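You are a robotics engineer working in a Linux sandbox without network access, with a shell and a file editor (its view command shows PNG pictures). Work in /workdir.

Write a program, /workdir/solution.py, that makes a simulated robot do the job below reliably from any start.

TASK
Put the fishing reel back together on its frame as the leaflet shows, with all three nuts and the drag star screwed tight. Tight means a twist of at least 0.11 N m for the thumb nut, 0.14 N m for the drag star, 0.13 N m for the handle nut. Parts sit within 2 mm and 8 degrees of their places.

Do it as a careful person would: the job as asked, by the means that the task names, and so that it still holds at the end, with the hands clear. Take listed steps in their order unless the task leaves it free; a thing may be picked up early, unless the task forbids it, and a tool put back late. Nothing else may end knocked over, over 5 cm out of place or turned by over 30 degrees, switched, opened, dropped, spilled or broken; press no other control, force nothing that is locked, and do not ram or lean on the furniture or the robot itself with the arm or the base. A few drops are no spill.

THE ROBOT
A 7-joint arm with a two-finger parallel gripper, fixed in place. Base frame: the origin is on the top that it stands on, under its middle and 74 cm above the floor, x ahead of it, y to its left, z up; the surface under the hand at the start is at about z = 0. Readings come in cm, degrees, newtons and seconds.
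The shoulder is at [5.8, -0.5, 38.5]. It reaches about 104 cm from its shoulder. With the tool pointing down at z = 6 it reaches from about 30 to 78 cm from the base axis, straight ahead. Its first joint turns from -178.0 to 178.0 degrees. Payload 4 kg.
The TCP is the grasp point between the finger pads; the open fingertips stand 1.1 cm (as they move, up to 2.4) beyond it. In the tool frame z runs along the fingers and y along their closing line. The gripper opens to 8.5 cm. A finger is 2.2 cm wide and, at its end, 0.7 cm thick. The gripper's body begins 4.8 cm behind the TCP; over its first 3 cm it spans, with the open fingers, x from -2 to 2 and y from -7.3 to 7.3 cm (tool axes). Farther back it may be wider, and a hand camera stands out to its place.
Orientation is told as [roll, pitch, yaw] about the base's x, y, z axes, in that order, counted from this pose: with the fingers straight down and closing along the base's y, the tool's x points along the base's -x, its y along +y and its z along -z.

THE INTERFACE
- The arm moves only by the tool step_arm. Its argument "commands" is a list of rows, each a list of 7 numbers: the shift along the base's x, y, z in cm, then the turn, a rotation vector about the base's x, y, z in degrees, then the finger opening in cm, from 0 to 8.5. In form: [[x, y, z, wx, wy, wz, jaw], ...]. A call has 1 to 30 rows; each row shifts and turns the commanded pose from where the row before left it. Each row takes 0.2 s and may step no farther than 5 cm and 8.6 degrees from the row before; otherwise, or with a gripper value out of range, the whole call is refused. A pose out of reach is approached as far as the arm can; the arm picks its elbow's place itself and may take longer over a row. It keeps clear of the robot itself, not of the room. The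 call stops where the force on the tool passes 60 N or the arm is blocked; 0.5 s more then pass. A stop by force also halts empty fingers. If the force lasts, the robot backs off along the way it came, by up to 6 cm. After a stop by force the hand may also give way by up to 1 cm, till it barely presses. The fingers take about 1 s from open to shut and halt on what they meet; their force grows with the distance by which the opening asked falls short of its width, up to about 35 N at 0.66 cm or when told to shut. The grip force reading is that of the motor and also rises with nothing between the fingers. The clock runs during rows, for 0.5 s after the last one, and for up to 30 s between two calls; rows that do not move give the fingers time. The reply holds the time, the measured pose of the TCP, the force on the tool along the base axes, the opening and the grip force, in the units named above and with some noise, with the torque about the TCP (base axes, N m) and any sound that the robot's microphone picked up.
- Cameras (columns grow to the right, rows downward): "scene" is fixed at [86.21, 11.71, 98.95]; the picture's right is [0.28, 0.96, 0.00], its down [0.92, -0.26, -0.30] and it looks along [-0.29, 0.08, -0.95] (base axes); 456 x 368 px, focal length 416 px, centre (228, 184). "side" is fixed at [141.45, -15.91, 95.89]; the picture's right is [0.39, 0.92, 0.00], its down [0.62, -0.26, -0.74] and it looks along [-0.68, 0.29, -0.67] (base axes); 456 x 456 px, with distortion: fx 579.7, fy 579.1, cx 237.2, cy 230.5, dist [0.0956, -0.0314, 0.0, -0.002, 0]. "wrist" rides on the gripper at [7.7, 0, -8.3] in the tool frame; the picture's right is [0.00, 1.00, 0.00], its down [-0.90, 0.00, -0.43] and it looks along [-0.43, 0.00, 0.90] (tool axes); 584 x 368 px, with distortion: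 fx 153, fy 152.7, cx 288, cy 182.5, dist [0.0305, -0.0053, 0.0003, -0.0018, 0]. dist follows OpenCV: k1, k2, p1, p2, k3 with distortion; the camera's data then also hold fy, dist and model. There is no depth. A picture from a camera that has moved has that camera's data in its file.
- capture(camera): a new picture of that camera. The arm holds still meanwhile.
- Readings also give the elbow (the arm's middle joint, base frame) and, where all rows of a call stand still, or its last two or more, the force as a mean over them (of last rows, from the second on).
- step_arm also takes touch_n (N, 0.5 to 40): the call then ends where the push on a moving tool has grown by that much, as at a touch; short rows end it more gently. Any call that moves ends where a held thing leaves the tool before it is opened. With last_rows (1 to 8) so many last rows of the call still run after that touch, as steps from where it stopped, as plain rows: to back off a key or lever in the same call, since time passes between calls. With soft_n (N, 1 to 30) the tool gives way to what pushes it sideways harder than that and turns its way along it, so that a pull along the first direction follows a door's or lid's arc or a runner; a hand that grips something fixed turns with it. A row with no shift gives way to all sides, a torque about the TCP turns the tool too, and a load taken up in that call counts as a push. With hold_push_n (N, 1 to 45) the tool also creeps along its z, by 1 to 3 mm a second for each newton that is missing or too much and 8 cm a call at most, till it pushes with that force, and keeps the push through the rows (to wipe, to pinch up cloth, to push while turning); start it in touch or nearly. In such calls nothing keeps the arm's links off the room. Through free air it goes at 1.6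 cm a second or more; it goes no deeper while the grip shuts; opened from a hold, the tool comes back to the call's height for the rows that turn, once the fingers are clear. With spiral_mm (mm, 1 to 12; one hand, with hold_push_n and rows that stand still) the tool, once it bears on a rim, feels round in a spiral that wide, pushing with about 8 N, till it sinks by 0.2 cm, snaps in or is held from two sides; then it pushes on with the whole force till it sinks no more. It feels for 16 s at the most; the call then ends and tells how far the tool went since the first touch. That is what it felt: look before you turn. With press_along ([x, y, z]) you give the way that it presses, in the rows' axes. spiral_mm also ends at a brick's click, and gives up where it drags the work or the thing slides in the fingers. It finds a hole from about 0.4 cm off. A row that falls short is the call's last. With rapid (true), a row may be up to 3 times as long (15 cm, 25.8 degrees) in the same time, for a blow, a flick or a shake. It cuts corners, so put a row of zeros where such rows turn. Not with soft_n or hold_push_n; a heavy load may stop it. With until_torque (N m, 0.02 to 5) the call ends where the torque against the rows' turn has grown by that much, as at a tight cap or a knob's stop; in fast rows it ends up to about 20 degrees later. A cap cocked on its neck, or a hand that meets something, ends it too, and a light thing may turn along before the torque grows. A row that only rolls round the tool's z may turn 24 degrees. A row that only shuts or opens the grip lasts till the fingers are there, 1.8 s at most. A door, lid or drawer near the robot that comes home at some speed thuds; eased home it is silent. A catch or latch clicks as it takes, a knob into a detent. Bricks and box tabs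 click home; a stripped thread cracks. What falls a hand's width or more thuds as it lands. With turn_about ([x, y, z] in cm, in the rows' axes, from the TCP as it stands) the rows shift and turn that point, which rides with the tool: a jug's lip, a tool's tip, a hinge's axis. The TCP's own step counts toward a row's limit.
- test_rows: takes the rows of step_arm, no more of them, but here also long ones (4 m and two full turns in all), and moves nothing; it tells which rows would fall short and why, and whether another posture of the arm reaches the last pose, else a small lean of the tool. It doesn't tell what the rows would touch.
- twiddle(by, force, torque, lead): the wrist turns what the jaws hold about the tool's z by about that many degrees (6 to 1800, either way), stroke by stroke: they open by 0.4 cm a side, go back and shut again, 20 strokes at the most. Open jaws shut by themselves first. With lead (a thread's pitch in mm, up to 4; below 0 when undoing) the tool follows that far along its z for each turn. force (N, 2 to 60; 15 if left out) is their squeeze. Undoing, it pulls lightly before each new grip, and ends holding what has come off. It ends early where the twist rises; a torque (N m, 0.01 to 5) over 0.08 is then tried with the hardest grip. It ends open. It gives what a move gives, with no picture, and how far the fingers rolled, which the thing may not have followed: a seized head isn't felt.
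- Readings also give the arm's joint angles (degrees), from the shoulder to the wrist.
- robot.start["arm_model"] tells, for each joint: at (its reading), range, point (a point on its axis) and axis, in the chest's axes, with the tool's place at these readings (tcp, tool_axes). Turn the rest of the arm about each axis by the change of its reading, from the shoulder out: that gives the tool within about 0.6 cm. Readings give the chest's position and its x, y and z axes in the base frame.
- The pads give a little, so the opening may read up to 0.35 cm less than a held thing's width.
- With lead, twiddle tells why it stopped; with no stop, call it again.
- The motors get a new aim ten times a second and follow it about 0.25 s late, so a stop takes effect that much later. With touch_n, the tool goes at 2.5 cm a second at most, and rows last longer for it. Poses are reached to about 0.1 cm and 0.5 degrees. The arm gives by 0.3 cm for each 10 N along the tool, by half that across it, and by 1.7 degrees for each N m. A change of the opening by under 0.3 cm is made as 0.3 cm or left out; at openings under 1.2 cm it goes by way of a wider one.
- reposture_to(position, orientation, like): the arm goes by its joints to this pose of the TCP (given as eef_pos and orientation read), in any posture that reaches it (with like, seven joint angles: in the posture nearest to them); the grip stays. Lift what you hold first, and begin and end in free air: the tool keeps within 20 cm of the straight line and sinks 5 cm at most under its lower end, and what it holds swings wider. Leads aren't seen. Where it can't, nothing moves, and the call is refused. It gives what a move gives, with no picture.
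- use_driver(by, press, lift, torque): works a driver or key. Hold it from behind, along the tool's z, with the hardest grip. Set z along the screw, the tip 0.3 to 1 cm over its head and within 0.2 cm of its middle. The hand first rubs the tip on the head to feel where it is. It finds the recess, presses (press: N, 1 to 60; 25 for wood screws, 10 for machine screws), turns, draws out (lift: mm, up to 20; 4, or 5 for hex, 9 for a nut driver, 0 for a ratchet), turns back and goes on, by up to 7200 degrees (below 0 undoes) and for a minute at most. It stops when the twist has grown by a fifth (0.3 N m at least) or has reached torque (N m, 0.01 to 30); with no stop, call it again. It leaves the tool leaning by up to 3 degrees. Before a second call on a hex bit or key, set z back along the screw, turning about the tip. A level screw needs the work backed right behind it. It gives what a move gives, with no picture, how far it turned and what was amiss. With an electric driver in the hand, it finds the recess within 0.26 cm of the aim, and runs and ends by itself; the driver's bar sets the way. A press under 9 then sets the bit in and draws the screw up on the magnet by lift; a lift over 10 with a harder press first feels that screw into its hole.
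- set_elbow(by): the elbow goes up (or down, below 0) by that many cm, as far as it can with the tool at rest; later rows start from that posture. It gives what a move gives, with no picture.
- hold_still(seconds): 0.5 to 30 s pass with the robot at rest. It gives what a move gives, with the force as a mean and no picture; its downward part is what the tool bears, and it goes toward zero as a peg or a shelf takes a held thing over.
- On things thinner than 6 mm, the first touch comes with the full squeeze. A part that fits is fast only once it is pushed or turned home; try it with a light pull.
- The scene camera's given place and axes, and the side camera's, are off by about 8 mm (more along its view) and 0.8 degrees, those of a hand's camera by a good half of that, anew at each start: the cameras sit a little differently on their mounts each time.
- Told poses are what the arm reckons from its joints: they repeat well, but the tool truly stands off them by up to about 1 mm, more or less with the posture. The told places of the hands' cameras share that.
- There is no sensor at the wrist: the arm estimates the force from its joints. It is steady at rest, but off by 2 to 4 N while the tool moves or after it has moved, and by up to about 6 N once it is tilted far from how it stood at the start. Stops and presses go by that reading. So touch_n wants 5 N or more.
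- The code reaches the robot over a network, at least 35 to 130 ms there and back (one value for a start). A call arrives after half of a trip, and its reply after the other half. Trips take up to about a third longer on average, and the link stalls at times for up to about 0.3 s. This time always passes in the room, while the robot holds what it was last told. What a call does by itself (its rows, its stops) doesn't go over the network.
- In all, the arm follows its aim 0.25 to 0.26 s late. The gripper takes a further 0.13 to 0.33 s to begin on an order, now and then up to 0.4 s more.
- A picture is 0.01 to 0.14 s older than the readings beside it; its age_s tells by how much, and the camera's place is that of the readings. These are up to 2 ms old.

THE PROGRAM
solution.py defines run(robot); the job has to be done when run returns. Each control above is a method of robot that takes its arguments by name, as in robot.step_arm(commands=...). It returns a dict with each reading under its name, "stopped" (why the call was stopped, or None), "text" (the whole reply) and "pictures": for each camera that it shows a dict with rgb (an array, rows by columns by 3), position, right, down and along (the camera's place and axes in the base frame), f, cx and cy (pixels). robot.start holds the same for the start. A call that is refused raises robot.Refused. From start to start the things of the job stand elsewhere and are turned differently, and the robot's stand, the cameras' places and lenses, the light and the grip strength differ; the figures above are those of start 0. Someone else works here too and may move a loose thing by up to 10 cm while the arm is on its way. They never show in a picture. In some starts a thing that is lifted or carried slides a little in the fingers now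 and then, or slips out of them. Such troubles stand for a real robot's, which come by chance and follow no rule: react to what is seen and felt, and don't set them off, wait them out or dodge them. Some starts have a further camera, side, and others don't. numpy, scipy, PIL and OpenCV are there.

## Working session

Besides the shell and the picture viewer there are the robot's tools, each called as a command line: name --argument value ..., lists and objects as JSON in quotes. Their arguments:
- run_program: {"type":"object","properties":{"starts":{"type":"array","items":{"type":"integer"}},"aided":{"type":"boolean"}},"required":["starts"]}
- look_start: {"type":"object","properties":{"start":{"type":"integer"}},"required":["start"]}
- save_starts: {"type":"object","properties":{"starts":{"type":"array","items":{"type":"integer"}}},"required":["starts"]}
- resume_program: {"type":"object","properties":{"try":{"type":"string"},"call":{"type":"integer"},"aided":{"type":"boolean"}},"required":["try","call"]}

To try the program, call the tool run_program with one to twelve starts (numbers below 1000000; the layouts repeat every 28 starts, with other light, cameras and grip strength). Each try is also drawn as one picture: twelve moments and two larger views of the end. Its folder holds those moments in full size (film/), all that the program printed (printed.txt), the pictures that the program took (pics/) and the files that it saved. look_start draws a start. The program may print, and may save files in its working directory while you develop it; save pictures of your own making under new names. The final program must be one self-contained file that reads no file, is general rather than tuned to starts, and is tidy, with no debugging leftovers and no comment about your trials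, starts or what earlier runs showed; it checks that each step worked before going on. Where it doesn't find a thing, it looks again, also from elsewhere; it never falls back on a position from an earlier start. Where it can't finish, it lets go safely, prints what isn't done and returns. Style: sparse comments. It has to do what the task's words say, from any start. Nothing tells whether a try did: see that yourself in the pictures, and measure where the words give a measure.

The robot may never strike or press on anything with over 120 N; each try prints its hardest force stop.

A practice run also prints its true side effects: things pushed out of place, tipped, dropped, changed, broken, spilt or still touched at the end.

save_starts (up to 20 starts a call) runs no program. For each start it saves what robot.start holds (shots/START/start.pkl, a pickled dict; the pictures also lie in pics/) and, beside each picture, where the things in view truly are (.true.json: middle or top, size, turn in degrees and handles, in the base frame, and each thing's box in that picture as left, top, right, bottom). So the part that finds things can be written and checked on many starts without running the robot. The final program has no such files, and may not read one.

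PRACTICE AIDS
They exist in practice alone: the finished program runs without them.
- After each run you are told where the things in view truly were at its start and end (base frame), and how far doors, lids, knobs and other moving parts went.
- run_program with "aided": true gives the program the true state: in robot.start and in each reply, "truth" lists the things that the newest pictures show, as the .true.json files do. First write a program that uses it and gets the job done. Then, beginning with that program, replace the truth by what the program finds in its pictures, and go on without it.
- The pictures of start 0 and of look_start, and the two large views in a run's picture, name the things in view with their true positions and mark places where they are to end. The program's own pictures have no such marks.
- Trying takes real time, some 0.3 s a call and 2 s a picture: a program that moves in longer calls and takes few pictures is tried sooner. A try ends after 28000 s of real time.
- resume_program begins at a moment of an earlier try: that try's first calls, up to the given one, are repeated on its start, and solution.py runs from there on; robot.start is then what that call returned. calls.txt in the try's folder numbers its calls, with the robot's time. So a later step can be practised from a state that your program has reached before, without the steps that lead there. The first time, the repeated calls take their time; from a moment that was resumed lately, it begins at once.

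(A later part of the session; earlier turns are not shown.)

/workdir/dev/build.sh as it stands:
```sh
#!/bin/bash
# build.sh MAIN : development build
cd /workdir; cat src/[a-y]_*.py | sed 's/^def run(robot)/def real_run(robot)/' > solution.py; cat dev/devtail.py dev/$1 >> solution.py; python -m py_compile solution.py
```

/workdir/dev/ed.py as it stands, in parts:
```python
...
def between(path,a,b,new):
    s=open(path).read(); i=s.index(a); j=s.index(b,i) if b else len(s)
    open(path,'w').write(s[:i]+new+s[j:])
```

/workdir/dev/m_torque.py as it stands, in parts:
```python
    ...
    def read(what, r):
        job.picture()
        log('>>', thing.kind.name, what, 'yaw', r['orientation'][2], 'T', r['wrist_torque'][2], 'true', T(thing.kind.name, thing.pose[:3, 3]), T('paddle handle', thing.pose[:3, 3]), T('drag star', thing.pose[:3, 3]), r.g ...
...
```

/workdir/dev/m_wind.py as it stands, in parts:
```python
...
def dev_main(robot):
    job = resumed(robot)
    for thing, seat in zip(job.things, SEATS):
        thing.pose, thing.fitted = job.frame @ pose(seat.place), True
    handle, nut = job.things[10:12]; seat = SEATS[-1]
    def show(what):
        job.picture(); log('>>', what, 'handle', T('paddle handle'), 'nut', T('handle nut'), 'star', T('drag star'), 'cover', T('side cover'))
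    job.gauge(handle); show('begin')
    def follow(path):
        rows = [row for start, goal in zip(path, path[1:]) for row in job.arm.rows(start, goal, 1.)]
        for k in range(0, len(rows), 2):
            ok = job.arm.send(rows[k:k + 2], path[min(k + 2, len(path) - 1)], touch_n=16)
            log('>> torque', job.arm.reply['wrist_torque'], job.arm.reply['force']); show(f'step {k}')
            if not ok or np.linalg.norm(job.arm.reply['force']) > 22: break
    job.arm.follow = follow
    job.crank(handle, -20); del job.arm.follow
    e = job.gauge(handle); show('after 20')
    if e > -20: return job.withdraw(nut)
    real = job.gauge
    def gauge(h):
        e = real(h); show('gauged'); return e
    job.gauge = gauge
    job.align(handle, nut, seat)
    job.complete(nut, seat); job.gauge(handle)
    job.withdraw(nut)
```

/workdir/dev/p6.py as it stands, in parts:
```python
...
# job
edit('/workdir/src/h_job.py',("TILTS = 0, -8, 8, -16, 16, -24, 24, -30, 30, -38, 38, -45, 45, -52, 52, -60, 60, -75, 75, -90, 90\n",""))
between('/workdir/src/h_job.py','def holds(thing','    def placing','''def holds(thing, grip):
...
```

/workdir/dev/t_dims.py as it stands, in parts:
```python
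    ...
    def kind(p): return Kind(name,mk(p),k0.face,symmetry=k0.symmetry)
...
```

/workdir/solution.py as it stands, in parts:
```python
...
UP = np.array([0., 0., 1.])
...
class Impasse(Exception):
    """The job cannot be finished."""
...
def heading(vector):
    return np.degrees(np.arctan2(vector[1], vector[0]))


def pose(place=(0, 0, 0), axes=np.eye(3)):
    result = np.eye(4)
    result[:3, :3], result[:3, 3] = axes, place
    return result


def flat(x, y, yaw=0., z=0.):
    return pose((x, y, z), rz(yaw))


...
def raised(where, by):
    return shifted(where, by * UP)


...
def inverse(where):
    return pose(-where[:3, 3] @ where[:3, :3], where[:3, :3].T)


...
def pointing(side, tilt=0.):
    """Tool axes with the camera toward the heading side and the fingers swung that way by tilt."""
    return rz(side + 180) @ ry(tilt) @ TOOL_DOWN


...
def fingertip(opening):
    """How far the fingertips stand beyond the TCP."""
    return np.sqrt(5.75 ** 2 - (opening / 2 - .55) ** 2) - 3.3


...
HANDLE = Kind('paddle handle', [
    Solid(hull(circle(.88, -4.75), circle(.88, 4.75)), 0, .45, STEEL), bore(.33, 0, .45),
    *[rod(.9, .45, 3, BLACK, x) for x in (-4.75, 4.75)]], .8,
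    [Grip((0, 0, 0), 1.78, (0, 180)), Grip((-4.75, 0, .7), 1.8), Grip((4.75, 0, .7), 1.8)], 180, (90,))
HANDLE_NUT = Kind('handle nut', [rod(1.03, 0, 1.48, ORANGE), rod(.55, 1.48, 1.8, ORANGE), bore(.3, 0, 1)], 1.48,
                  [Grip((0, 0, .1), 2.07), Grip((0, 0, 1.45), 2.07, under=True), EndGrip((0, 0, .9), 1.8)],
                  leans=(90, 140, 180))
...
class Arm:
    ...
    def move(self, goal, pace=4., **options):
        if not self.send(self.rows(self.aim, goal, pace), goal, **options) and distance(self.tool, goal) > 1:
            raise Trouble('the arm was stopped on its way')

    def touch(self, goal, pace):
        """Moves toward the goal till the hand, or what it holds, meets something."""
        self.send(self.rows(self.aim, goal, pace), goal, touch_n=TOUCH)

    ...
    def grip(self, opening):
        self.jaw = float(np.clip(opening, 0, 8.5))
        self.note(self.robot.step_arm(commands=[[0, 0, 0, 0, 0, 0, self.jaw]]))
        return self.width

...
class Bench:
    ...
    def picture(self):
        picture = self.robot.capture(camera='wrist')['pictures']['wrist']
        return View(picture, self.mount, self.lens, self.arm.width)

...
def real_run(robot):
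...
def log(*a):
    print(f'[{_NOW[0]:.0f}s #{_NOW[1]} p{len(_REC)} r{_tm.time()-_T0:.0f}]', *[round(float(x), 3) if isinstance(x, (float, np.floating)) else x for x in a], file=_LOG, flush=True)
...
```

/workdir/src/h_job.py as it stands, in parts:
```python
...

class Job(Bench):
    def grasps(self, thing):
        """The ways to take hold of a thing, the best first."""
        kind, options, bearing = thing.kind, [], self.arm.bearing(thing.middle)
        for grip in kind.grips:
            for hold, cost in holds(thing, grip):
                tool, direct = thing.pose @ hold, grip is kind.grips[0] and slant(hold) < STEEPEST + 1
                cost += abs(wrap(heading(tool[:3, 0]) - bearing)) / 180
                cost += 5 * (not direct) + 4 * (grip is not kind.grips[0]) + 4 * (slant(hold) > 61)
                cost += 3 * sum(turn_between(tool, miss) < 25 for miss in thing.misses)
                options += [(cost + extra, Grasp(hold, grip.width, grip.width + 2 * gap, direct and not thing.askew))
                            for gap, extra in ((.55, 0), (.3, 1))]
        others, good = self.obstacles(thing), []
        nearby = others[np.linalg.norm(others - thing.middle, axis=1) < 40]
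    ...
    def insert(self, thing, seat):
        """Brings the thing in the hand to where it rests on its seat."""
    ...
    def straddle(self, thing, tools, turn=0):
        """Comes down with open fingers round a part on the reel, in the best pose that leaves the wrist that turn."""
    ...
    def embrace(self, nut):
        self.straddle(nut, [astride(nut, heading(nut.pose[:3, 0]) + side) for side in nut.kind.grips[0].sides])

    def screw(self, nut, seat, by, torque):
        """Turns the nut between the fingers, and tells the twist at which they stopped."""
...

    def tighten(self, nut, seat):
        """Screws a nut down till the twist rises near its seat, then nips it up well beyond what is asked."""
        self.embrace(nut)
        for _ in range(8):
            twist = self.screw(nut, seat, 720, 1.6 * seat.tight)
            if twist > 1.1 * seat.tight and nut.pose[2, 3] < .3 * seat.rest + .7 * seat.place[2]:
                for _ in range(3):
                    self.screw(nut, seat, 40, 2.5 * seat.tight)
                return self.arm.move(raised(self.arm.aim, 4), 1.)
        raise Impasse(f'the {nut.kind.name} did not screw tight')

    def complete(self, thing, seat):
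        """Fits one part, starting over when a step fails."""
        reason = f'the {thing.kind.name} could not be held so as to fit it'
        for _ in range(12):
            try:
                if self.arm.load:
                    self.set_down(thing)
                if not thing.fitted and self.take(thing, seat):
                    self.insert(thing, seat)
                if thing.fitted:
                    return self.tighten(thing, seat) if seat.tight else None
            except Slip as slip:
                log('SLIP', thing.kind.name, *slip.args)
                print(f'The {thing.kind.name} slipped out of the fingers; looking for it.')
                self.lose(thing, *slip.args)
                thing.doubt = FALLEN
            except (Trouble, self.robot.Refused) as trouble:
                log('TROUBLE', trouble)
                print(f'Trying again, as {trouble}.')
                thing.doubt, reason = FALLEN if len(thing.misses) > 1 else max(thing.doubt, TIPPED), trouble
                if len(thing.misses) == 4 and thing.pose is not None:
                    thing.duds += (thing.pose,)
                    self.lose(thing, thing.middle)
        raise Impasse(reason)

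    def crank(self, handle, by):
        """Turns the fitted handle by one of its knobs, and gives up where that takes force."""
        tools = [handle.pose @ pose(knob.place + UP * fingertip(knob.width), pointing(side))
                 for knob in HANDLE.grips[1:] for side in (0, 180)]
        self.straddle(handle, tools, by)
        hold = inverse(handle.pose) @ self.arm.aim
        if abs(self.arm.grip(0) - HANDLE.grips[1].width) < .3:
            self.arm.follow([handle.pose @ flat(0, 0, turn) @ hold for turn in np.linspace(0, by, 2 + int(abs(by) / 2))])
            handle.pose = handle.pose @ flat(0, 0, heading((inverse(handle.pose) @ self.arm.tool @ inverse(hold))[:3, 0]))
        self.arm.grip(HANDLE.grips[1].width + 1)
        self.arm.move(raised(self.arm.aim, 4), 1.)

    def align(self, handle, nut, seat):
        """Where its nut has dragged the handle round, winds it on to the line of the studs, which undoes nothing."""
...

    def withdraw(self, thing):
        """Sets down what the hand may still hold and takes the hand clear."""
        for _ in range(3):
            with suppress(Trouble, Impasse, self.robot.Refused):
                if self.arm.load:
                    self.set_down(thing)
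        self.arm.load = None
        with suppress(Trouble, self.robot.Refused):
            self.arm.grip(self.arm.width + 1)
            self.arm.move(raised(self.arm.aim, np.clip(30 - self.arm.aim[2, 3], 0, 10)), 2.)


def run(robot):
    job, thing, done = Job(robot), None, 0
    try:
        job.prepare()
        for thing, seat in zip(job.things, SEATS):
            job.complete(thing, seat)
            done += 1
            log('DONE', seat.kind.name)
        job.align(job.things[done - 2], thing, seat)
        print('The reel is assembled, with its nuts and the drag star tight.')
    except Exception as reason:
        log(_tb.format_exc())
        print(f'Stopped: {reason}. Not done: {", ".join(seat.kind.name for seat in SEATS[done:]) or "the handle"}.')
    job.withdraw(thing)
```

```bash
cd /workdir; cut -c1-330 runs/034_start234/log.txt
```

```text
[1595s #1 p0 r2]    . step 1  p [45.01, 6.79, 20.59] o [0.0, 0.0, 176.7] F [-0.7, -3.2, 1.6] w 3.12 g 0.0 q [10, 28, 0, 113, 0, 40, -13] ['mean force: [-0.67, -3.21, 1.57]']
[1596s #2 p0 r4]    . repo 0  p [44.46, -2.14, 20.59] o [-0.1, 0.0, 176.7] F [0.0, -0.9, -0.1] w 3.12 g 0.1 q [-4, 27, 0, 115, 0, 39, 0] 
[1598s #4 p1 r7]    . repo 0  p [43.98, -11.18, 20.6] o [-0.2, 0.0, 176.7] F [0.0, 0.7, -0.2] w 3.12 g 0.0 q [-17, 28, 0, 113, 0, 40, 14] 
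[1601s #6 p2 r12]    . repo 0  p [44.99, 6.87, 20.62] o [0.1, 0.0, 176.7] F [1.0, -1.3, 0.3] w 3.12 g 0.1 q [10, 28, 0, 113, 0, 40, -13] 
[1601s #7 p3 r16] HANDLE [ 0.04 -0.04 -0.14] -11.101 3
[1601s #8 p4 r19] >> begin handle ([52.2, -2.6, 15.5], 34.0, 0) nut ([52.1, -2.6, 15.3], 65.0, 0) star ([52.1, -2.6, 13.5], -60.0, 0) cover ([50.4, -1.0, 10.7], 44.0, 0)
[1604s #9 p4 r20]    . step 1  p [45.0, 6.82, 20.61] o [0.0, 0.0, 176.7] F [1.0, -1.4, 0.3] w 2.79 g 0.0 q [10, 28, 0, 113, 0, 40, -13] ['mean force: [1.01, -1.43, 0.28]']
[1605s #10 p4 r21]    . step 1  p [44.98, 6.84, 23.7] o [-0.1, 0.1, 176.7] F [-0.8, -1.3, 1.2] w 2.79 g 0.0 q [10, 24, 0, 111, 0, 45, -13] 
[1609s #11 p4 r25]    . repo 0  p [48.27, -5.19, 21.57] o [-0.2, -0.1, -146.1] F [-2.4, 0.3, 0.0] w 2.79 g 0.1 q [-8, 30, -1, 106, 1, 44, 40] 
[1610s #12 p4 r25]    . step 1  p [48.33, -5.23, 19.48] o [-0.2, -0.1, -146.1] F [0.1, -1.6, 1.9] w 2.79 g 0.1 q [-8, 32, -1, 107, 1, 41, 40] 
[1611s #13 p4 r26]    . step 1  p [48.3, -5.2, 19.64] o [0.3, 0.1, -146.1] F [-1.3, -0.8, 0.1] w 2.79 g 0.0 q [-8, 32, -1, 108, 1, 40, 40] 
[1611s #14 p4 r27]    . step 1  p [48.28, -5.28, 19.53] o [-0.2, -0.1, -146.1] F [-0.7, -1.1, 1.1] w 2.79 g 0.0 q [-8, 32, -1, 107, 1, 41, 40] 
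[1612s #15 p4 r27]    . step 1  p [48.31, -5.18, 19.52] o [-0.1, -0.1, -146.1] F [0.1, -2.0, 1.2] w 2.79 g 0.1 q [-8, 32, -1, 107, 1, 41, 40] 
[1614s #16 p4 r29]    . step 3 {'touch_n': 8.0} p [48.21, -5.18, 16.99] o [0.2, 0.0, -146.1] F [-1.1, -0.1, 2.4] w 2.79 g 0.1 q [-8, 34, -1, 109, 1, 36, 40] 
[1615s #17 p4 r36]    . step 1  p [48.22, -5.2, 17.02] o [0.2, 0.0, -146.1] F [-0.8, -1.4, 2.8] w 1.83 g 36.8 q [-8, 34, -1, 109, 1, 36, 40] ['mean force: [-0.94, -0.82, 2.53]']
[1616s #18 p4 r44]    . step 2 {'touch_n': 16} p [48.25, -5.17, 17.02] o [0.5, 0.1, -149.3] F [1.6, -7.6, 1.2] w 1.83 g 36.5 q [-7, 34, 0, 109, 0, 36, 37] 
[1616s #18 p4 r44] >> torque [0.27, -0.3, 0.19] [1.6, -7.6, 1.2]
[1616s #19 p5 r45] >> step 0 handle ([52.2, -2.6, 15.5], 34.0, 0) nut ([52.1, -2.6, 15.3], 65.0, 0) star ([52.1, -2.6, 13.5], -60.0, 0) cover ([50.4, -1.0, 10.7], 44.0, 0)
[1617s #20 p5 r53]    . step 2 {'touch_n': 16} p [48.3, -5.17, 17.01] o [0.6, 0.1, -153.1] F [5.7, -9.5, 2.7] w 1.8 g 36.8 q [-6, 34, 1, 109, 0, 36, 34] 
[1617s #20 p5 r53] >> torque [0.05, -0.05, 0.2] [5.7, -9.5, 2.7]
[1617s #21 p6 r55] >> step 2 handle ([52.2, -2.6, 15.5], 34.0, 0) nut ([52.1, -2.6, 15.3], 65.0, 0) star ([52.1, -2.6, 13.5], -60.0, 0) cover ([50.4, -1.0, 10.7], 44.0, 0)
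[1618s #22 p6 r65]    . step 2 {'touch_n': 16} p [48.33, -5.15, 17.01] o [0.6, 0.7, -156.8] F [7.1, -13.6, 2.0] w 1.8 g 36.4 q [-6, 34, 2, 110, -2, 35, 32] 
[1618s #22 p6 r65] >> torque [-0.02, -0.06, 0.19] [7.1, -13.6, 2.0]
[1618s #23 p7 r67] >> step 4 handle ([52.2, -2.6, 15.5], 33.0, 0) nut ([52.1, -2.6, 15.3], 65.0, 0) star ([52.1, -2.6, 13.5], -60.0, 0) cover ([50.4, -1.0, 10.7], 44.0, 0)
[1620s #24 p7 r77]    . step 2 {'touch_n': 16} p [48.27, -5.01, 17.05] o [0.7, 0.7, -160.6] F [9.3, -17.1, 1.9] w 1.83 g 36.5 q [-4, 34, 3, 110, -2, 35, 28] 
[1620s #24 p7 r77] >> torque [0.19, -0.01, 0.25] [9.3, -17.1, 1.9]
[1620s #25 p8 r79] >> step 6 handle ([52.2, -2.6, 15.5], 31.0, 0) nut ([52.1, -2.6, 15.3], 63.0, 0) star ([52.1, -2.6, 13.5], -60.0, 0) cover ([50.4, -1.0, 10.7], 44.0, 0)
[1621s #26 p8 r88]    . step 2 {'touch_n': 16} p [48.16, -4.81, 17.01] o [0.7, 0.7, -164.3] F [8.6, -18.1, 0.2] w 1.83 g 36.9 q [-3, 34, 4, 110, -3, 35, 25] 
[1621s #26 p8 r88] >> torque [0.03, 0.05, 0.23] [8.6, -18.1, 0.2]
[1621s #27 p9 r89] >> step 8 handle ([52.2, -2.6, 15.5], 28.0, 0) nut ([52.1, -2.6, 15.3], 60.0, 0) star ([52.1, -2.6, 13.5], -60.0, 0) cover ([50.4, -1.0, 10.7], 44.0, 0)
[1622s #28 p9 r98]    . step 1 {'touch_n': 16} p [48.1, -4.68, 17.04] o [0.7, 0.5, -166.1] F [8.4, -18.3, 0.3] w 1.83 g 36.6 q [-3, 34, 5, 110, -4, 35, 24] 
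[1622s #28 p9 r98] >> torque [0.24, -0.01, 0.25] [8.4, -18.3, 0.3]
[1622s #29 p10 r99] >> step 10 handle ([52.2, -2.6, 15.5], 27.0, 0) nut ([52.1, -2.6, 15.3], 58.0, 0) star ([52.1, -2.6, 13.5], -60.0, 0) cover ([50.4, -1.0, 10.7], 44.0, 0)
[1623s #30 p10 r109]    . step 1  p [48.1, -4.7, 17.03] o [0.7, 0.5, -166.1] F [0.6, -2.4, 0.3] w 2.76 g 0.0 q [-3, 34, 5, 110, -4, 35, 24] ['mean force: [0.61, -2.67, 0.25]']
[1625s #31 p10 r115]    . step 4  p [47.57, -3.67, 21.06] o [0.3, 0.2, -166.1] F [-0.7, -0.8, -2.9] w 2.76 g 0.1 q [-1, 29, 5, 109, -3, 42, 22] 
[1628s #32 p10 r120]    . repo 0  p [45.77, 1.62, 20.64] o [0.2, 0.1, 146.9] F [-1.0, -3.0, 0.8] w 2.76 g 0.1 q [3, 28, 1, 112, 0, 40, -35] 
[1630s #34 p11 r124]    . repo 0  p [40.87, -5.93, 20.61] o [0.1, 0.1, 146.9] F [1.0, 0.0, 0.7] w 2.76 g 0.1 q [-9, 24, 1, 120, -1, 36, -23] 
[1632s #36 p12 r128]    . repo 0  p [50.73, 9.17, 20.52] o [0.0, 0.0, 146.9] F [-0.7, -2.3, 0.0] w 2.76 g 0.1 q [12, 34, 2, 101, -1, 45, -44] 
[1632s #37 p13 r131] HANDLE [ 0.02 -0.03 -0.21] -18.134 3
[1632s #38 p14 r133] >> after 20 handle ([52.2, -2.6, 15.5], 27.0, 0) nut ([52.1, -2.6, 15.3], 59.0, 0) star ([52.1, -2.6, 13.5], -60.0, 0) cover ([50.4, -1.0, 10.7], 44.0, 0)
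[1636s #39 p14 r134]    . step 1  p [50.7, 9.17, 20.61] o [-0.1, 0.0, 146.9] F [-1.4, -3.2, 0.7] w 3.75 g 0.1 q [12, 33, 2, 101, -1, 46, -44] ['mean force: [-1.43, -3.13, 0.67]']
[1638s #40 p14 r135]    . step 5  p [50.69, 9.16, 30.0] o [-0.1, 0.1, 146.9] F [0.2, -1.2, -1.0] w 3.75 g 0.0 q [13, 26, 2, 94, -1, 60, -44] 
```

```bash
cd /workdir; python - <<'PY'
s=open('dev/m_wind.py').read()
a=s.index("    job.gauge(handle); show('begin')")
s=s[:a]+'''    job.gauge(handle); show('begin')
    job.crank(handle, -8); job.gauge(handle); show('pressed')
    job.embrace(nut); show('embraced')
    for k in range(3):
        job.screw(nut, seat, -30, 4 * seat.tight); show(f'undo {k}')
    job.withdraw(nut)
'''
open('dev/m_wind2.py','w').write(s)
PY
dev/build.sh m_wind2.py
```

```text
(no output)
```

resume_program --try "032_start234" --call 517 --aided true

```text
start 234: the program ran to its end; ended at 1666 s after 50 calls; force stops 0; side effects: none; picture: runs/035_start234/film.png
truly, at the start (base frame, cm): line spool middle [61.5, -9.0, 4.1], turned -152.0 degrees; bridge plate middle [16.8, -22.3, 3.7], turned -128.0 degrees; pinion middle [44.8, -20.1, 0.7], turned -19.0 degrees; main gear middle [52.3, -13.5, 0.5], turned 49.0 degrees; drag washer middle [40.2, -30.3, 1.7], turned 68.0 degrees; drag sleeve middle [39.1, -2.5, 1.4], turned 1.0 degrees; side cover middle [61.4, 9.4, 1.9], turned -49.0 degrees; paddle handle middle [67.6, 20.9, 1.6], turned 84.0 degrees; thumb nut middle [58.2, 24.4, 0.8], turned 32.0 degrees; thumb nut middle [74.8, 33.3, 0.8], turned 124.0 degrees; drag star middle [77.6, 0.4, 0.5], turned -61.0 degrees; handle nut middle [41.5, -12.0, 0.9], turned 91.0 degrees; leaflet middle [34.6, 24.8, 13.3], turned 53.0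 degrees
truly, at the end (base frame, cm): line spool middle [50.2, -0.7, 6.6], turned -106.0 degrees; bridge plate middle [50.5, -0.9, 12.1], turned 44.0 degrees; side cover middle [50.4, -1.0, 10.7], turned 44.0 degrees; paddle handle middle [52.2, -2.5, 15.5], turned 96.0 degrees; thumb nut middle [47.3, -2.8, 12.0], turned -40.0 degrees; thumb nut middle [52.3, 2.2, 12.0], turned 102.0 degrees; drag star middle [52.1, -2.6, 13.5], turned 2.0 degrees; handle nut middle [52.1, -2.6, 15.3], turned 128.0 degrees; spool block middle [31.1, -8.5, 0.7], turned 45.0 degrees; leaflet middle [34.6, 24.8, 13.3], turned 53.0 degrees; washer peg middle [40.2, -30.3, 1.1], turned 68.0 degrees
```

```bash
cd /workdir; grep -E '>>|twid|touch_n.: 16|HANDLE' runs/035_start234/log.txt | cut -c1-400
```

```text
[1601s #7 p3 r16] HANDLE [ 0.04 -0.03 -0.15] -11.126 3
[1601s #8 p4 r19] >> begin handle ([52.2, -2.6, 15.5], 34.0, 0) nut ([52.1, -2.6, 15.3], 65.0, 0) star ([52.1, -2.6, 13.5], -60.0, 0) cover ([50.4, -1.0, 10.7], 44.0, 0)
[1617s #18 p4 r43]    . step 5 {'touch_n': 16.0} p [48.29, -5.18, 17.03] o [0.4, 0.2, -153.9] F [5.6, -10.3, 1.2] w 1.8 g 37.0 q [-6, 34, 2, 109, -2, 36, 35] 
[1628s #26 p7 r66] HANDLE [ 0.04 -0.03 -0.2 ] -11.165 3
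[1628s #27 p8 r70] >> pressed handle ([52.2, -2.6, 15.5], 34.0, 0) nut ([52.1, -2.6, 15.3], 65.0, 0) star ([52.1, -2.6, 13.5], -60.0, 0) cover ([50.4, -1.0, 10.7], 44.0, 0)
[1637s #33 p9 r80] >> embraced handle ([52.2, -2.6, 15.5], 34.0, 0) nut ([52.1, -2.6, 15.3], 65.0, 0) star ([52.1, -2.6, 13.5], -60.0, 0) cover ([50.4, -1.0, 10.7], 44.0, 0)
[1647s #38 p9 r112]    . twid 0 {'by': -30, 'torque': 0.52, 'lead': -1} p [52.24, -2.66, 17.31] o [0.0, -0.2, -180.0] F [-0.2, -1.6, 0.0] w 3.12 g 0.0 q [-8, 38, -6, 101, 6, 42, -2] ['mean force: [0.19, -0.77, 0.45]', 'fingers rolled: -30.0', 'strokes: 1']
[1647s #38 p9 r112] twiddled handle nut 14.408 -30.0 0.0
[1647s #39 p10 r113] >> undo 0 handle ([52.2, -2.6, 15.5], 37.0, 0) nut ([52.1, -2.6, 15.3], 69.0, 0) star ([52.1, -2.6, 13.5], -57.0, 0) cover ([50.4, -1.0, 10.7], 44.0, 0)
[1656s #44 p10 r152]    . twid 0 {'by': -30, 'torque': 0.52, 'lead': -1} p [52.2, -2.58, 17.39] o [-0.1, -0.2, -150.2] F [-0.5, -1.9, 2.0] w 3.12 g 0.1 q [-12, 38, -13, 101, 12, 42, 23] ['mean force: [0.17, -1.06, 1.19]', 'fingers rolled: -30.0', 'strokes: 1']
[1656s #44 p10 r152] twiddled handle nut 14.417 -30.0 0.0
[1656s #45 p11 r153] >> undo 1 handle ([52.2, -2.5, 15.5], 67.0, 0) nut ([52.1, -2.6, 15.3], 99.0, 0) star ([52.1, -2.6, 13.5], -28.0, 0) cover ([50.4, -1.0, 10.7], 44.0, 0)
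[1663s #47 p11 r183]    . twid 0 {'by': -30, 'torque': 0.52, 'lead': -1} p [52.16, -2.49, 17.34] o [0.2, 0.0, -120.3] F [-0.7, -1.6, 0.4] w 3.12 g 0.1 q [-17, 39, -21, 101, 20, 43, 46] ['mean force: [-0.66, -1.49, -0.2]', 'fingers rolled: -30.0', 'strokes: 1']
[1663s #47 p11 r183] twiddled handle nut 14.425 -30.0 0.0
[1663s #48 p12 r183] >> undo 2 handle ([52.2, -2.5, 15.5], 96.0, 0) nut ([52.1, -2.6, 15.3], 128.0, 0) star ([52.1, -2.6, 13.5], 2.0, 0) cover ([50.4, -1.0, 10.7], 44.0, 0)
```

```bash
cd /workdir; cat runs/0*/log.txt | grep -oE "stopped: [^']*" | grep -iE "twist|torque|turn" | sed -E 's/[0-9.]+/N/g' | sort | uniq -c | sort -rn | head; for r in 020 021 022 023; do echo == $r; grep -E '>>|twid' runs/${r}_start110/log.txt | sed -E 's/ p \[.*q \[[^]]*\]//; s/.mean force[^]]*\].,//' | cut -c1-230 | head -42; done
```

```text
    695 stopped: the twist at the wrist rose to the torque asked for
      2 stopped: it turns too hard, or the strokes slip, at about N N m
== 020
[1286s #7 p3 r2606] >> start -8.846 ([54.0, 9.7, 15.5], -144.0, 0) ([54.0, 9.7, 15.3], -130.0, 0) ([54.0, 9.7, 13.5], 59.0, 0) -135.005
[1316s #27 p7 r2667] >> cranked -6.872 ([54.0, 9.7, 15.5], -142.0, 0) ([54.0, 9.7, 15.3], -125.0, 0) ([54.0, 9.7, 13.5], 61.0, 0) -135.005
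[1343s #40 p7 r2745]    . twid 0 {'by': 720, 'torque': 0.20800000000000002, 'lead': 1} [ 'fingers rolled: 17.0', 'strokes: 2', 'stopped: the twist at the wrist rose to the torque asked for']
[1343s #40 p7 r2745] twiddled handle nut 14.376 2137.0 0.208
[1350s #47 p10 r2755] >> tightened -6.912 ([54.0, 9.7, 15.5], -142.0, 0) ([54.0, 9.7, 15.3], -148.0, 0) ([54.0, 9.7, 13.5], 61.0, 0) -135.005
[1379s #69 p14 r2824] >> cranked +25 13.509 ([54.0, 9.7, 15.5], -121.0, 0) ([54.0, 9.7, 15.3], -123.0, 0) ([54.0, 9.7, 13.5], 82.0, 0) -135.005
[1401s #79 p14 r2890]    . twid 0 {'by': 720, 'torque': 0.20800000000000002, 'lead': 1} [ 'fingers rolled: 2.0', 'strokes: 2', 'stopped: the twist at the wrist rose to the torque asked for']
[1401s #79 p14 r2890] twiddled handle nut 14.376 2139.0 0.208
[1408s #86 p17 r2902] >> tightened 2.141 ([54.0, 9.7, 15.5], -133.0, 0) ([54.0, 9.7, 15.3], -141.0, 0) ([54.0, 9.7, 13.5], 70.0, 0) -135.005
[1434s #102 p21 r2952] >> cranked back 2.179 ([54.0, 9.7, 15.5], -133.0, 0) ([54.0, 9.7, 15.3], -141.0, 0) ([54.0, 9.7, 13.5], 70.0, 0) -135.005
[1454s #109 p21 r3018]    . twid 0 {'by': 720, 'torque': 0.20800000000000002, 'lead': 1} [ 'fingers rolled: 18.0', 'strokes: 2', 'stopped: the twist at the wrist rose to the torque asked for']
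[1454s #109 p21 r3018] twiddled handle nut 14.366 2157.0 0.208
[1461s #116 p24 r3029] >> tightened 1.407 ([54.0, 9.7, 15.5], -134.0, 0) ([54.0, 9.7, 15.3], -144.0, 0) ([54.0, 9.7, 13.5], 70.0, 0) -135.005
== 021
== 022
[1280s #1 p0 r1] >> none
[1294s #15 p1 r18] >> thumb nut open yaw 135.0 T 0.04 true 132.0 -144.0 59.0
[1296s #18 p2 r35] >> thumb nut shut yaw 134.9 T -0.08 true 132.0 -144.0 60.0
[1298s #21 p3 r53] >> thumb nut 0 yaw 133.2 T 0.06 true 132.0 -144.0 60.0
[1300s #24 p4 r70] >> thumb nut 1 yaw 131.1 T 0.11 true 132.0 -144.0 60.0
[1302s #27 p5 r85] >> thumb nut 2 yaw 129.0 T 0.11 true 132.0 -144.0 60.0
[1303s #30 p6 r101] >> thumb nut 3 yaw 127.1 T 0.16 true 132.0 -144.0 60.0
[1305s #33 p7 r119] >> thumb nut 4 yaw 125.3 T 0.06 true 132.0 -144.0 60.0
[1307s #36 p8 r136] >> thumb nut 5 yaw 123.3 T 0.08 true 131.0 -144.0 60.0
[1309s #39 p9 r151] >> thumb nut 6 yaw 121.3 T 0.03 true 131.0 -144.0 60.0
[1311s #42 p10 r167] >> thumb nut 7 yaw 119.2 T 0.1 true 131.0 -144.0 60.0
[1313s #45 p11 r181] >> thumb nut 8 yaw 117.2 T 0.03 true 131.0 -144.0 60.0
[1315s #48 p12 r197] >> thumb nut 9 yaw 115.1 T 0.0 true 131.0 -144.0 60.0
[1317s #51 p13 r213] >> thumb nut 10 yaw 113.0 T 0.02 true 131.0 -144.0 60.0
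[1318s #54 p14 r229] >> thumb nut 11 yaw 110.9 T -0.07 true 131.0 -144.0 60.0
[1320s #57 p15 r245] >> thumb nut 12 yaw 109.2 T -0.07 true 131.0 -144.0 60.0
[1322s #60 p16 r261] >> thumb nut 13 yaw 107.1 T -0.04 true 131.0 -144.0 60.0
[1324s #63 p17 r279] >> thumb nut 14 yaw 105.0 T -0.04 true 131.0 -144.0 60.0
[1326s #66 p18 r295] >> thumb nut 15 yaw 103.1 T -0.12 true 131.0 -144.0 60.0
[1328s #69 p19 r312] >> thumb nut 16 yaw 100.8 T -0.01 true 131.0 -144.0 60.0
[1330s #72 p20 r328] >> thumb nut 17 yaw 98.9 T -0.1 true 131.0 -144.0 60.0
[1332s #75 p21 r341] >> thumb nut 18 yaw 97.2 T -0.03 true 131.0 -144.0 60.0
[1334s #78 p22 r356] >> thumb nut 19 yaw 95.0 T 0.08 true 131.0 -144.0 60.0
[1335s #81 p23 r371] >> thumb nut 20 yaw 93.2 T 0.09 true 131.0 -144.0 60.0
[1337s #84 p24 r389] >> thumb nut 21 yaw 91.4 T 0.13 true 131.0 -144.0 59.0
[1340s #87 p25 r400] >> thumb nut let go yaw 90.9 T -0.03 true 131.0 -144.0 59.0
[1354s #99 p26 r414] >> handle nut open yaw 44.9 T 0.1 true -130.0 -144.0 59.0
[1356s #102 p27 r426] >> handle nut shut yaw 44.9 T 0.11 true -130.0 -144.0 59.0
[1358s #105 p28 r441] >> handle nut 0 yaw 43.0 T 0.19 true -132.0 -144.0 59.0
[1360s #108 p29 r455] >> handle nut 1 yaw 40.9 T 0.18 true -134.0 -145.0 59.0
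[1362s #111 p30 r467] >> handle nut 2 yaw 39.2 T 0.11 true -136.0 -145.0 59.0
[1364s #114 p31 r476] >> handle nut 3 yaw 37.1 T 0.14 true -138.0 -145.0 59.0
[1366s #117 p32 r485] >> handle nut 4 yaw 35.2 T 0.11 true -140.0 -145.0 59.0
[1368s #120 p33 r494] >> handle nut 5 yaw 33.1 T 0.04 true -142.0 -145.0 59.0
[1370s #123 p34 r504] >> handle nut 6 yaw 31.2 T 0.06 true -144.0 -145.0 59.0
[1371s #126 p35 r515] >> handle nut 7 yaw 29.2 T 0.09 true -146.0 -146.0 59.0
[1373s #129 p36 r527] >> handle nut 8 yaw 27.3 T 0.09 true -148.0 -146.0 59.0
[1375s #132 p37 r537] >> handle nut 9 yaw 25.1 T 0.11 true -150.0 -146.0 59.0
[1377s #135 p38 r550] >> handle nut 10 yaw 23.3 T 0.09 true -152.0 -146.0 59.0
[1379s #138 p39 r560] >> handle nut 11 yaw 21.3 T 0.09 true -154.0 -146.0 59.0
[1381s #141 p40 r571] >> handle nut 12 yaw 19.2 T 0.12 true -156.0 -147.0 59.0
[1383s #144 p41 r582] >> handle nut 13 yaw 17.2 T 0.16 true -158.0 -147.0 59.0
== 023
[1292s #13 p1 r13] >> handle nut open yaw 135.1 T 0.04 true -130.0 -144.0 59.0 None None None
[1303s #14 p1 r62]    . twid 0 {'by': 90, 'torque': 0.06, 'lead': 1} [ 'fingers rolled: 2.0', 'strokes: 2', 'stopped: the twist at the wrist rose to the torque asked for']
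[1303s #15 p2 r63] >> handle nut 0.06 yaw 128.6 T 0.0 true -125.0 -144.0 60.0 2.0 2 the twist at the wrist rose to the torque asked for
[1315s #16 p2 r113]    . twid 0 {'by': 90, 'torque': 0.09, 'lead': 1} [ 'fingers rolled: 2.0', 'strokes: 2', 'stopped: the twist at the wrist rose to the torque asked for']
[1315s #17 p3 r114] >> handle nut 0.09 yaw 124.4 T 0.0 true -129.0 -144.0 60.0 2.0 2 the twist at the wrist rose to the torque asked for
[1328s #18 p3 r168]    . twid 0 {'by': 90, 'torque': 0.13, 'lead': 1} [ 'fingers rolled: 2.0', 'strokes: 2', 'stopped: the twist at the wrist rose to the torque asked for']
[1328s #19 p4 r169] >> handle nut 0.13 yaw 111.1 T 0.02 true -141.0 -144.0 60.0 2.0 2 the twist at the wrist rose to the torque asked for
[1340s #20 p4 r212]    . twid 0 {'by': 90, 'torque': 0.13, 'lead': 1} [ 'fingers rolled: 2.0', 'strokes: 2', 'stopped: the twist at the wrist rose to the torque asked for']
[1340s #21 p5 r213] >> handle nut 0.13 yaw 107.9 T 0.0 true -144.0 -144.0 60.0 2.0 2 the twist at the wrist rose to the torque asked for
[1351s #22 p5 r254]    . twid 0 {'by': 90, 'torque': 0.17, 'lead': 1} [ 'fingers rolled: 2.0', 'strokes: 2', 'stopped: the twist at the wrist rose to the torque asked for']
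[1351s #23 p6 r255] >> handle nut 0.17 yaw 100.2 T -0.03 true -152.0 -144.0 60.0 2.0 2 the twist at the wrist rose to the torque asked for
[1363s #24 p6 r299]    . twid 0 {'by': 90, 'torque': 0.21, 'lead': 1} [ 'fingers rolled: 2.0', 'strokes: 2', 'stopped: the twist at the wrist rose to the torque asked for']
[1363s #25 p7 r300] >> handle nut 0.21 yaw 88.8 T -0.03 true -163.0 -144.0 59.0 2.0 2 the twist at the wrist rose to the torque asked for
[1375s #26 p7 r339]    . twid 0 {'by': 90, 'torque': 0.21, 'lead': 1} [ 'fingers rolled: 2.0', 'strokes: 2', 'stopped: the twist at the wrist rose to the torque asked for']
[1375s #27 p8 r340] >> handle nut 0.21 yaw 83.1 T -0.05 true -169.0 -144.0 59.0 2.0 2 the twist at the wrist rose to the torque asked for
[1387s #28 p8 r374]    . twid 0 {'by': 90, 'torque': 0.26, 'lead': 1} [ 'fingers rolled: 1.0', 'strokes: 2', 'stopped: the twist at the wrist rose to the torque asked for']
[1387s #29 p9 r375] >> handle nut 0.26 yaw 74.5 T -0.05 true -173.0 -144.0 60.0 1.0 2 the twist at the wrist rose to the torque asked for
[1403s #30 p9 r430]    . twid 0 {'by': 90, 'torque': 0.26, 'lead': 1} [ 'fingers rolled: 59.0', 'strokes: 2', 'stopped: the twist at the wrist rose to the torque asked for']
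[1403s #31 p10 r430] >> handle nut 0.26 yaw 37.5 T -0.06 true -175.0 -144.0 59.0 59.0 2 the twist at the wrist rose to the torque asked for
[1418s #32 p10 r476]    . twid 0 {'by': 90, 'torque': 0.32, 'lead': 1} [ 'fingers rolled: 90.0', 'strokes: 2']
[1418s #33 p11 r477] >> handle nut 0.32 yaw 8.1 T -0.08 true -176.0 -144.0 60.0 90.0 2 None
[1440s #34 p11 r549]    . twid 0 {'by': 90, 'torque': 0.4, 'lead': 1} [ 'fingers rolled: 90.0', 'strokes: 2']
[1440s #35 p12 r550] >> handle nut 0.4 yaw 38.3 T -0.11 true -176.0 -145.0 59.0 90.0 2 None
[1454s #36 p12 r604]    . twid 0 {'by': 90, 'torque': 0.5, 'lead': 1} [ 'fingers rolled: 90.0', 'strokes: 2']
[1454s #37 p13 r605] >> handle nut 0.5 yaw 8.3 T -0.08 true -177.0 -145.0 59.0 90.0 2 None
```

```bash
cd /workdir; cp dev/src_v8/*.py src/; python - <<'PY'
import sys; sys.path.insert(0,'dev')
from ed import *
p='src/h_job.py'
between(p,'    def tighten(self, nut, seat):','    def complete(self, thing, seat):','''    def screw_down(self, nut, seat, torque):
        """Turns a nut till the twist rises to this torque near its seat."""
        self.embrace(nut)
        for _ in range(8):
            twist = self.screw(nut, seat, 720, torque)
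            if twist > .7 * torque and nut.pose[2, 3] < .3 * seat.rest + .7 * seat.place[2]:
                return
        raise Impasse(f'the {nut.kind.name} did not screw tight')

    def crank(self, handle, by):
        """Turns the loose handle on its shaft by one of its knobs."""
        self.straddle(handle, [handle.pose @ pose(knob.place + UP * fingertip(knob.width), pointing(side))
                               for knob in HANDLE.grips[1:] for side in (0, 180)])
        hold, steps = inverse(handle.pose) @ self.arm.aim, 1 + int(abs(by) / 8)
        if abs(self.arm.grip(0) - HANDLE.grips[1].width) < .3:
            for _ in range(steps):
                handle.pose = handle.pose @ flat(0, 0, by / steps)
                self.arm.touch(handle.pose @ hold, .4)
        self.arm.grip(HANDLE.grips[1].width + 1)

    def clamp(self, handle, nut, seat):
        """Brings the nut to bear lightly on the handle, and sets the handle anew where the nut drags it round."""
        for _ in range(7):
            self.screw_down(nut, seat, .8 * seat.tight)       # once tight, it would take the star along when undone
            if -3.5 < self.gauge(handle) < 5:
                break
            self.embrace(nut)
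            self.screw(nut, seat, -240, 4 * seat.tight)
            self.crank(handle, 3 - self.gauge(handle))

    def tighten(self, nut, seat):
        """Screws a nut down, then nips it up well beyond what is asked."""
        if nut.kind is HANDLE_NUT:
            self.clamp(self.handle, nut, seat)
        self.screw_down(nut, seat, 1.6 * seat.tight)
        for _ in range(3):
            self.screw(nut, seat, 40, 2.5 * seat.tight)
        self.arm.move(raised(self.arm.aim, 4), 1.)

''')
s=open(p).read()
a=s.index('    def crank(self, handle, by):\n        """Turns the fitted handle'); b=s.index('    def withdraw(self, thing):')
s=s[:a]+s[b:]
s=s.replace('''        job.align(job.things[done - 2], thing, seat)
''','''        if abs(job.gauge(job.handle)) > 7.5:
            raise Impasse('the handle does not lie along the frame')
''')
s=s.replace('''class Job(Bench):
''','''class Job(Bench):
    @property
    def handle(self):
        return next(thing for thing in self.things if thing.kind is HANDLE)

''')
open(p,'w').write(s)
PY
cat > dev/m_stage.py <<'PY'

EXTRA = {}
_ff = Job.find_frame
def _find_frame(job):
    views = _ff(job); EXTRA.update(lens=job.lens, mount=job.mount, frame=job.frame, leaflet=job.leaflet); return views
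Job.find_frame = _find_frame
def T(name):
    t = [t for t in _TRUTH if t['name'] == name]
    return (round(t[0]['centre'][2], 2), round(t[0]['yaw'], 1)) if t else None
def show(job, what):
    job.picture(); log('>>', what, 'handle', T('paddle handle'), 'nut', T('handle nut'), 'star', T('drag star'), 'frame', round(heading(job.frame[:3, 0]), 1))
_screw = Job.screw
def screw(job, nut, seat, by, torque):
    twist = _screw(job, nut, seat, by, torque)
    if nut.kind is HANDLE_NUT: show(job, f'by {by} torque {torque:.2f} rolled {job.arm.reply["fingers rolled"]} twist {twist:.2f}')
    return twist
Job.screw = screw
def clamp(self, handle, nut, seat):
    for k in range(7):
        self.screw_down(nut, seat, .8 * seat.tight)
        if -3.5 < self.gauge(handle) < 5 and k:
            break
        self.embrace(nut)
        self.screw(nut, seat, -240, 4 * seat.tight)
        self.crank(handle, 3 - self.gauge(handle)); show(self, 'cranked')
Job.clamp = clamp
def dev_main(robot):
    real_run(robot)
PY
dev/build.sh m_stage.py; diff dev/src_v8/h_job.py src/h_job.py; python -m pyflakes solution.py 2>/dev/null | head
```

```text
60a61,64
>     @property
>     def handle(self):
>         return next(thing for thing in self.things if thing.kind is HANDLE)
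> 
375,376c379,380
<     def tighten(self, nut, seat):
<         """Screws a nut down till the twist rises near its seat, then nips it up well beyond what is asked."""
---
>     def screw_down(self, nut, seat, torque):
>         """Turns a nut till the twist rises to this torque near its seat."""
379,383c383,385
<             twist = self.screw(nut, seat, 720, 1.6 * seat.tight)
<             if twist > 1.1 * seat.tight and nut.pose[2, 3] < .3 * seat.rest + .7 * seat.place[2]:
<                 for _ in range(3):
<                     self.screw(nut, seat, 40, 2.5 * seat.tight)
<                 return self.arm.move(raised(self.arm.aim, 4), 1.)
---
>             twist = self.screw(nut, seat, 720, torque)
>             if twist > .7 * torque and nut.pose[2, 3] < .3 * seat.rest + .7 * seat.place[2]:
>                 return
385a388,417
>     def crank(self, handle, by):
>         """Turns the loose handle on its shaft by one of its knobs."""
>         self.straddle(handle, [handle.pose @ pose(knob.place + UP * fingertip(knob.width), pointing(side))
>                                for knob in HANDLE.grips[1:] for side in (0, 180)])
>         hold, steps = inverse(handle.pose) @ self.arm.aim, 1 + int(abs(by) / 8)
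>         if abs(self.arm.grip(0) - HANDLE.grips[1].width) < .3:
>             for _ in range(steps):
>                 handle.pose = handle.pose @ flat(0, 0, by / steps)
>                 self.arm.touch(handle.pose @ hold, .4)
>         self.arm.grip(HANDLE.grips[1].width + 1)
> 
>     def clamp(self, handle, nut, seat):
>         """Brings the nut to bear lightly on the handle, and sets the handle anew where the nut drags it round."""
>         for _ in range(7):
>             self.screw_down(nut, seat, .8 * seat.tight)       # once tight, it would take the star along when undone
>             if -3.5 < self.gauge(handle) < 5:
>                 break
>             self.embrace(nut)
>             self.screw(nut, seat, -240, 4 * seat.tight)
>             self.crank(handle, 3 - self.gauge(handle))
> 
>     def tighten(self, nut, seat):
>         """Screws a nut down, then nips it up well beyond what is asked."""
>         if nut.kind is HANDLE_NUT:
>             self.clamp(self.handle, nut, seat)
>         self.screw_down(nut, seat, 1.6 * seat.tight)
>         for _ in range(3):
>             self.screw(nut, seat, 40, 2.5 * seat.tight)
>         self.arm.move(raised(self.arm.aim, 4), 1.)
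> 
411,434d442
<     def crank(self, handle, by):
<         """Turns the fitted handle by one of its knobs."""
<         self.straddle(handle, [handle.pose @ pose(knob.place + UP * fingertip(knob.width), pointing(side))
<                                for knob in HANDLE.grips[1:] for side in (0, 180)])
<         hold, steps = inverse(handle.pose) @ self.arm.aim, 1 + int(abs(by) / 8)
<         if abs(self.arm.grip(0) - HANDLE.grips[1].width) < .3:
<             for _ in range(steps):
<                 handle.pose = handle.pose @ flat(0, 0, by / steps)
<                 self.arm.touch(handle.pose @ hold, .4)
<         self.arm.grip(HANDLE.grips[1].width + 1)
< 
<     def align(self, handle, nut, seat):
<         """Where its nut has dragged the handle round, slackens the nut, turns the handle back and tightens anew."""
<         for tries_left in range(6, -1, -1):
<             if abs(self.gauge(handle)) < 6:
<                 return
<             if not tries_left:
<                 raise Impasse('the handle does not lie along the frame')
<             with suppress(Trouble):
<                 self.embrace(nut)
<                 self.screw(nut, seat, -240, 4 * seat.tight)
<                 self.crank(handle, -self.gauge(handle))
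<             self.complete(nut, seat)
< 
455c463,464
<         job.align(job.things[done - 2], thing, seat)
---
>         if abs(job.gauge(job.handle)) > 7.5:
>             raise Impasse('the handle does not lie along the frame')
```

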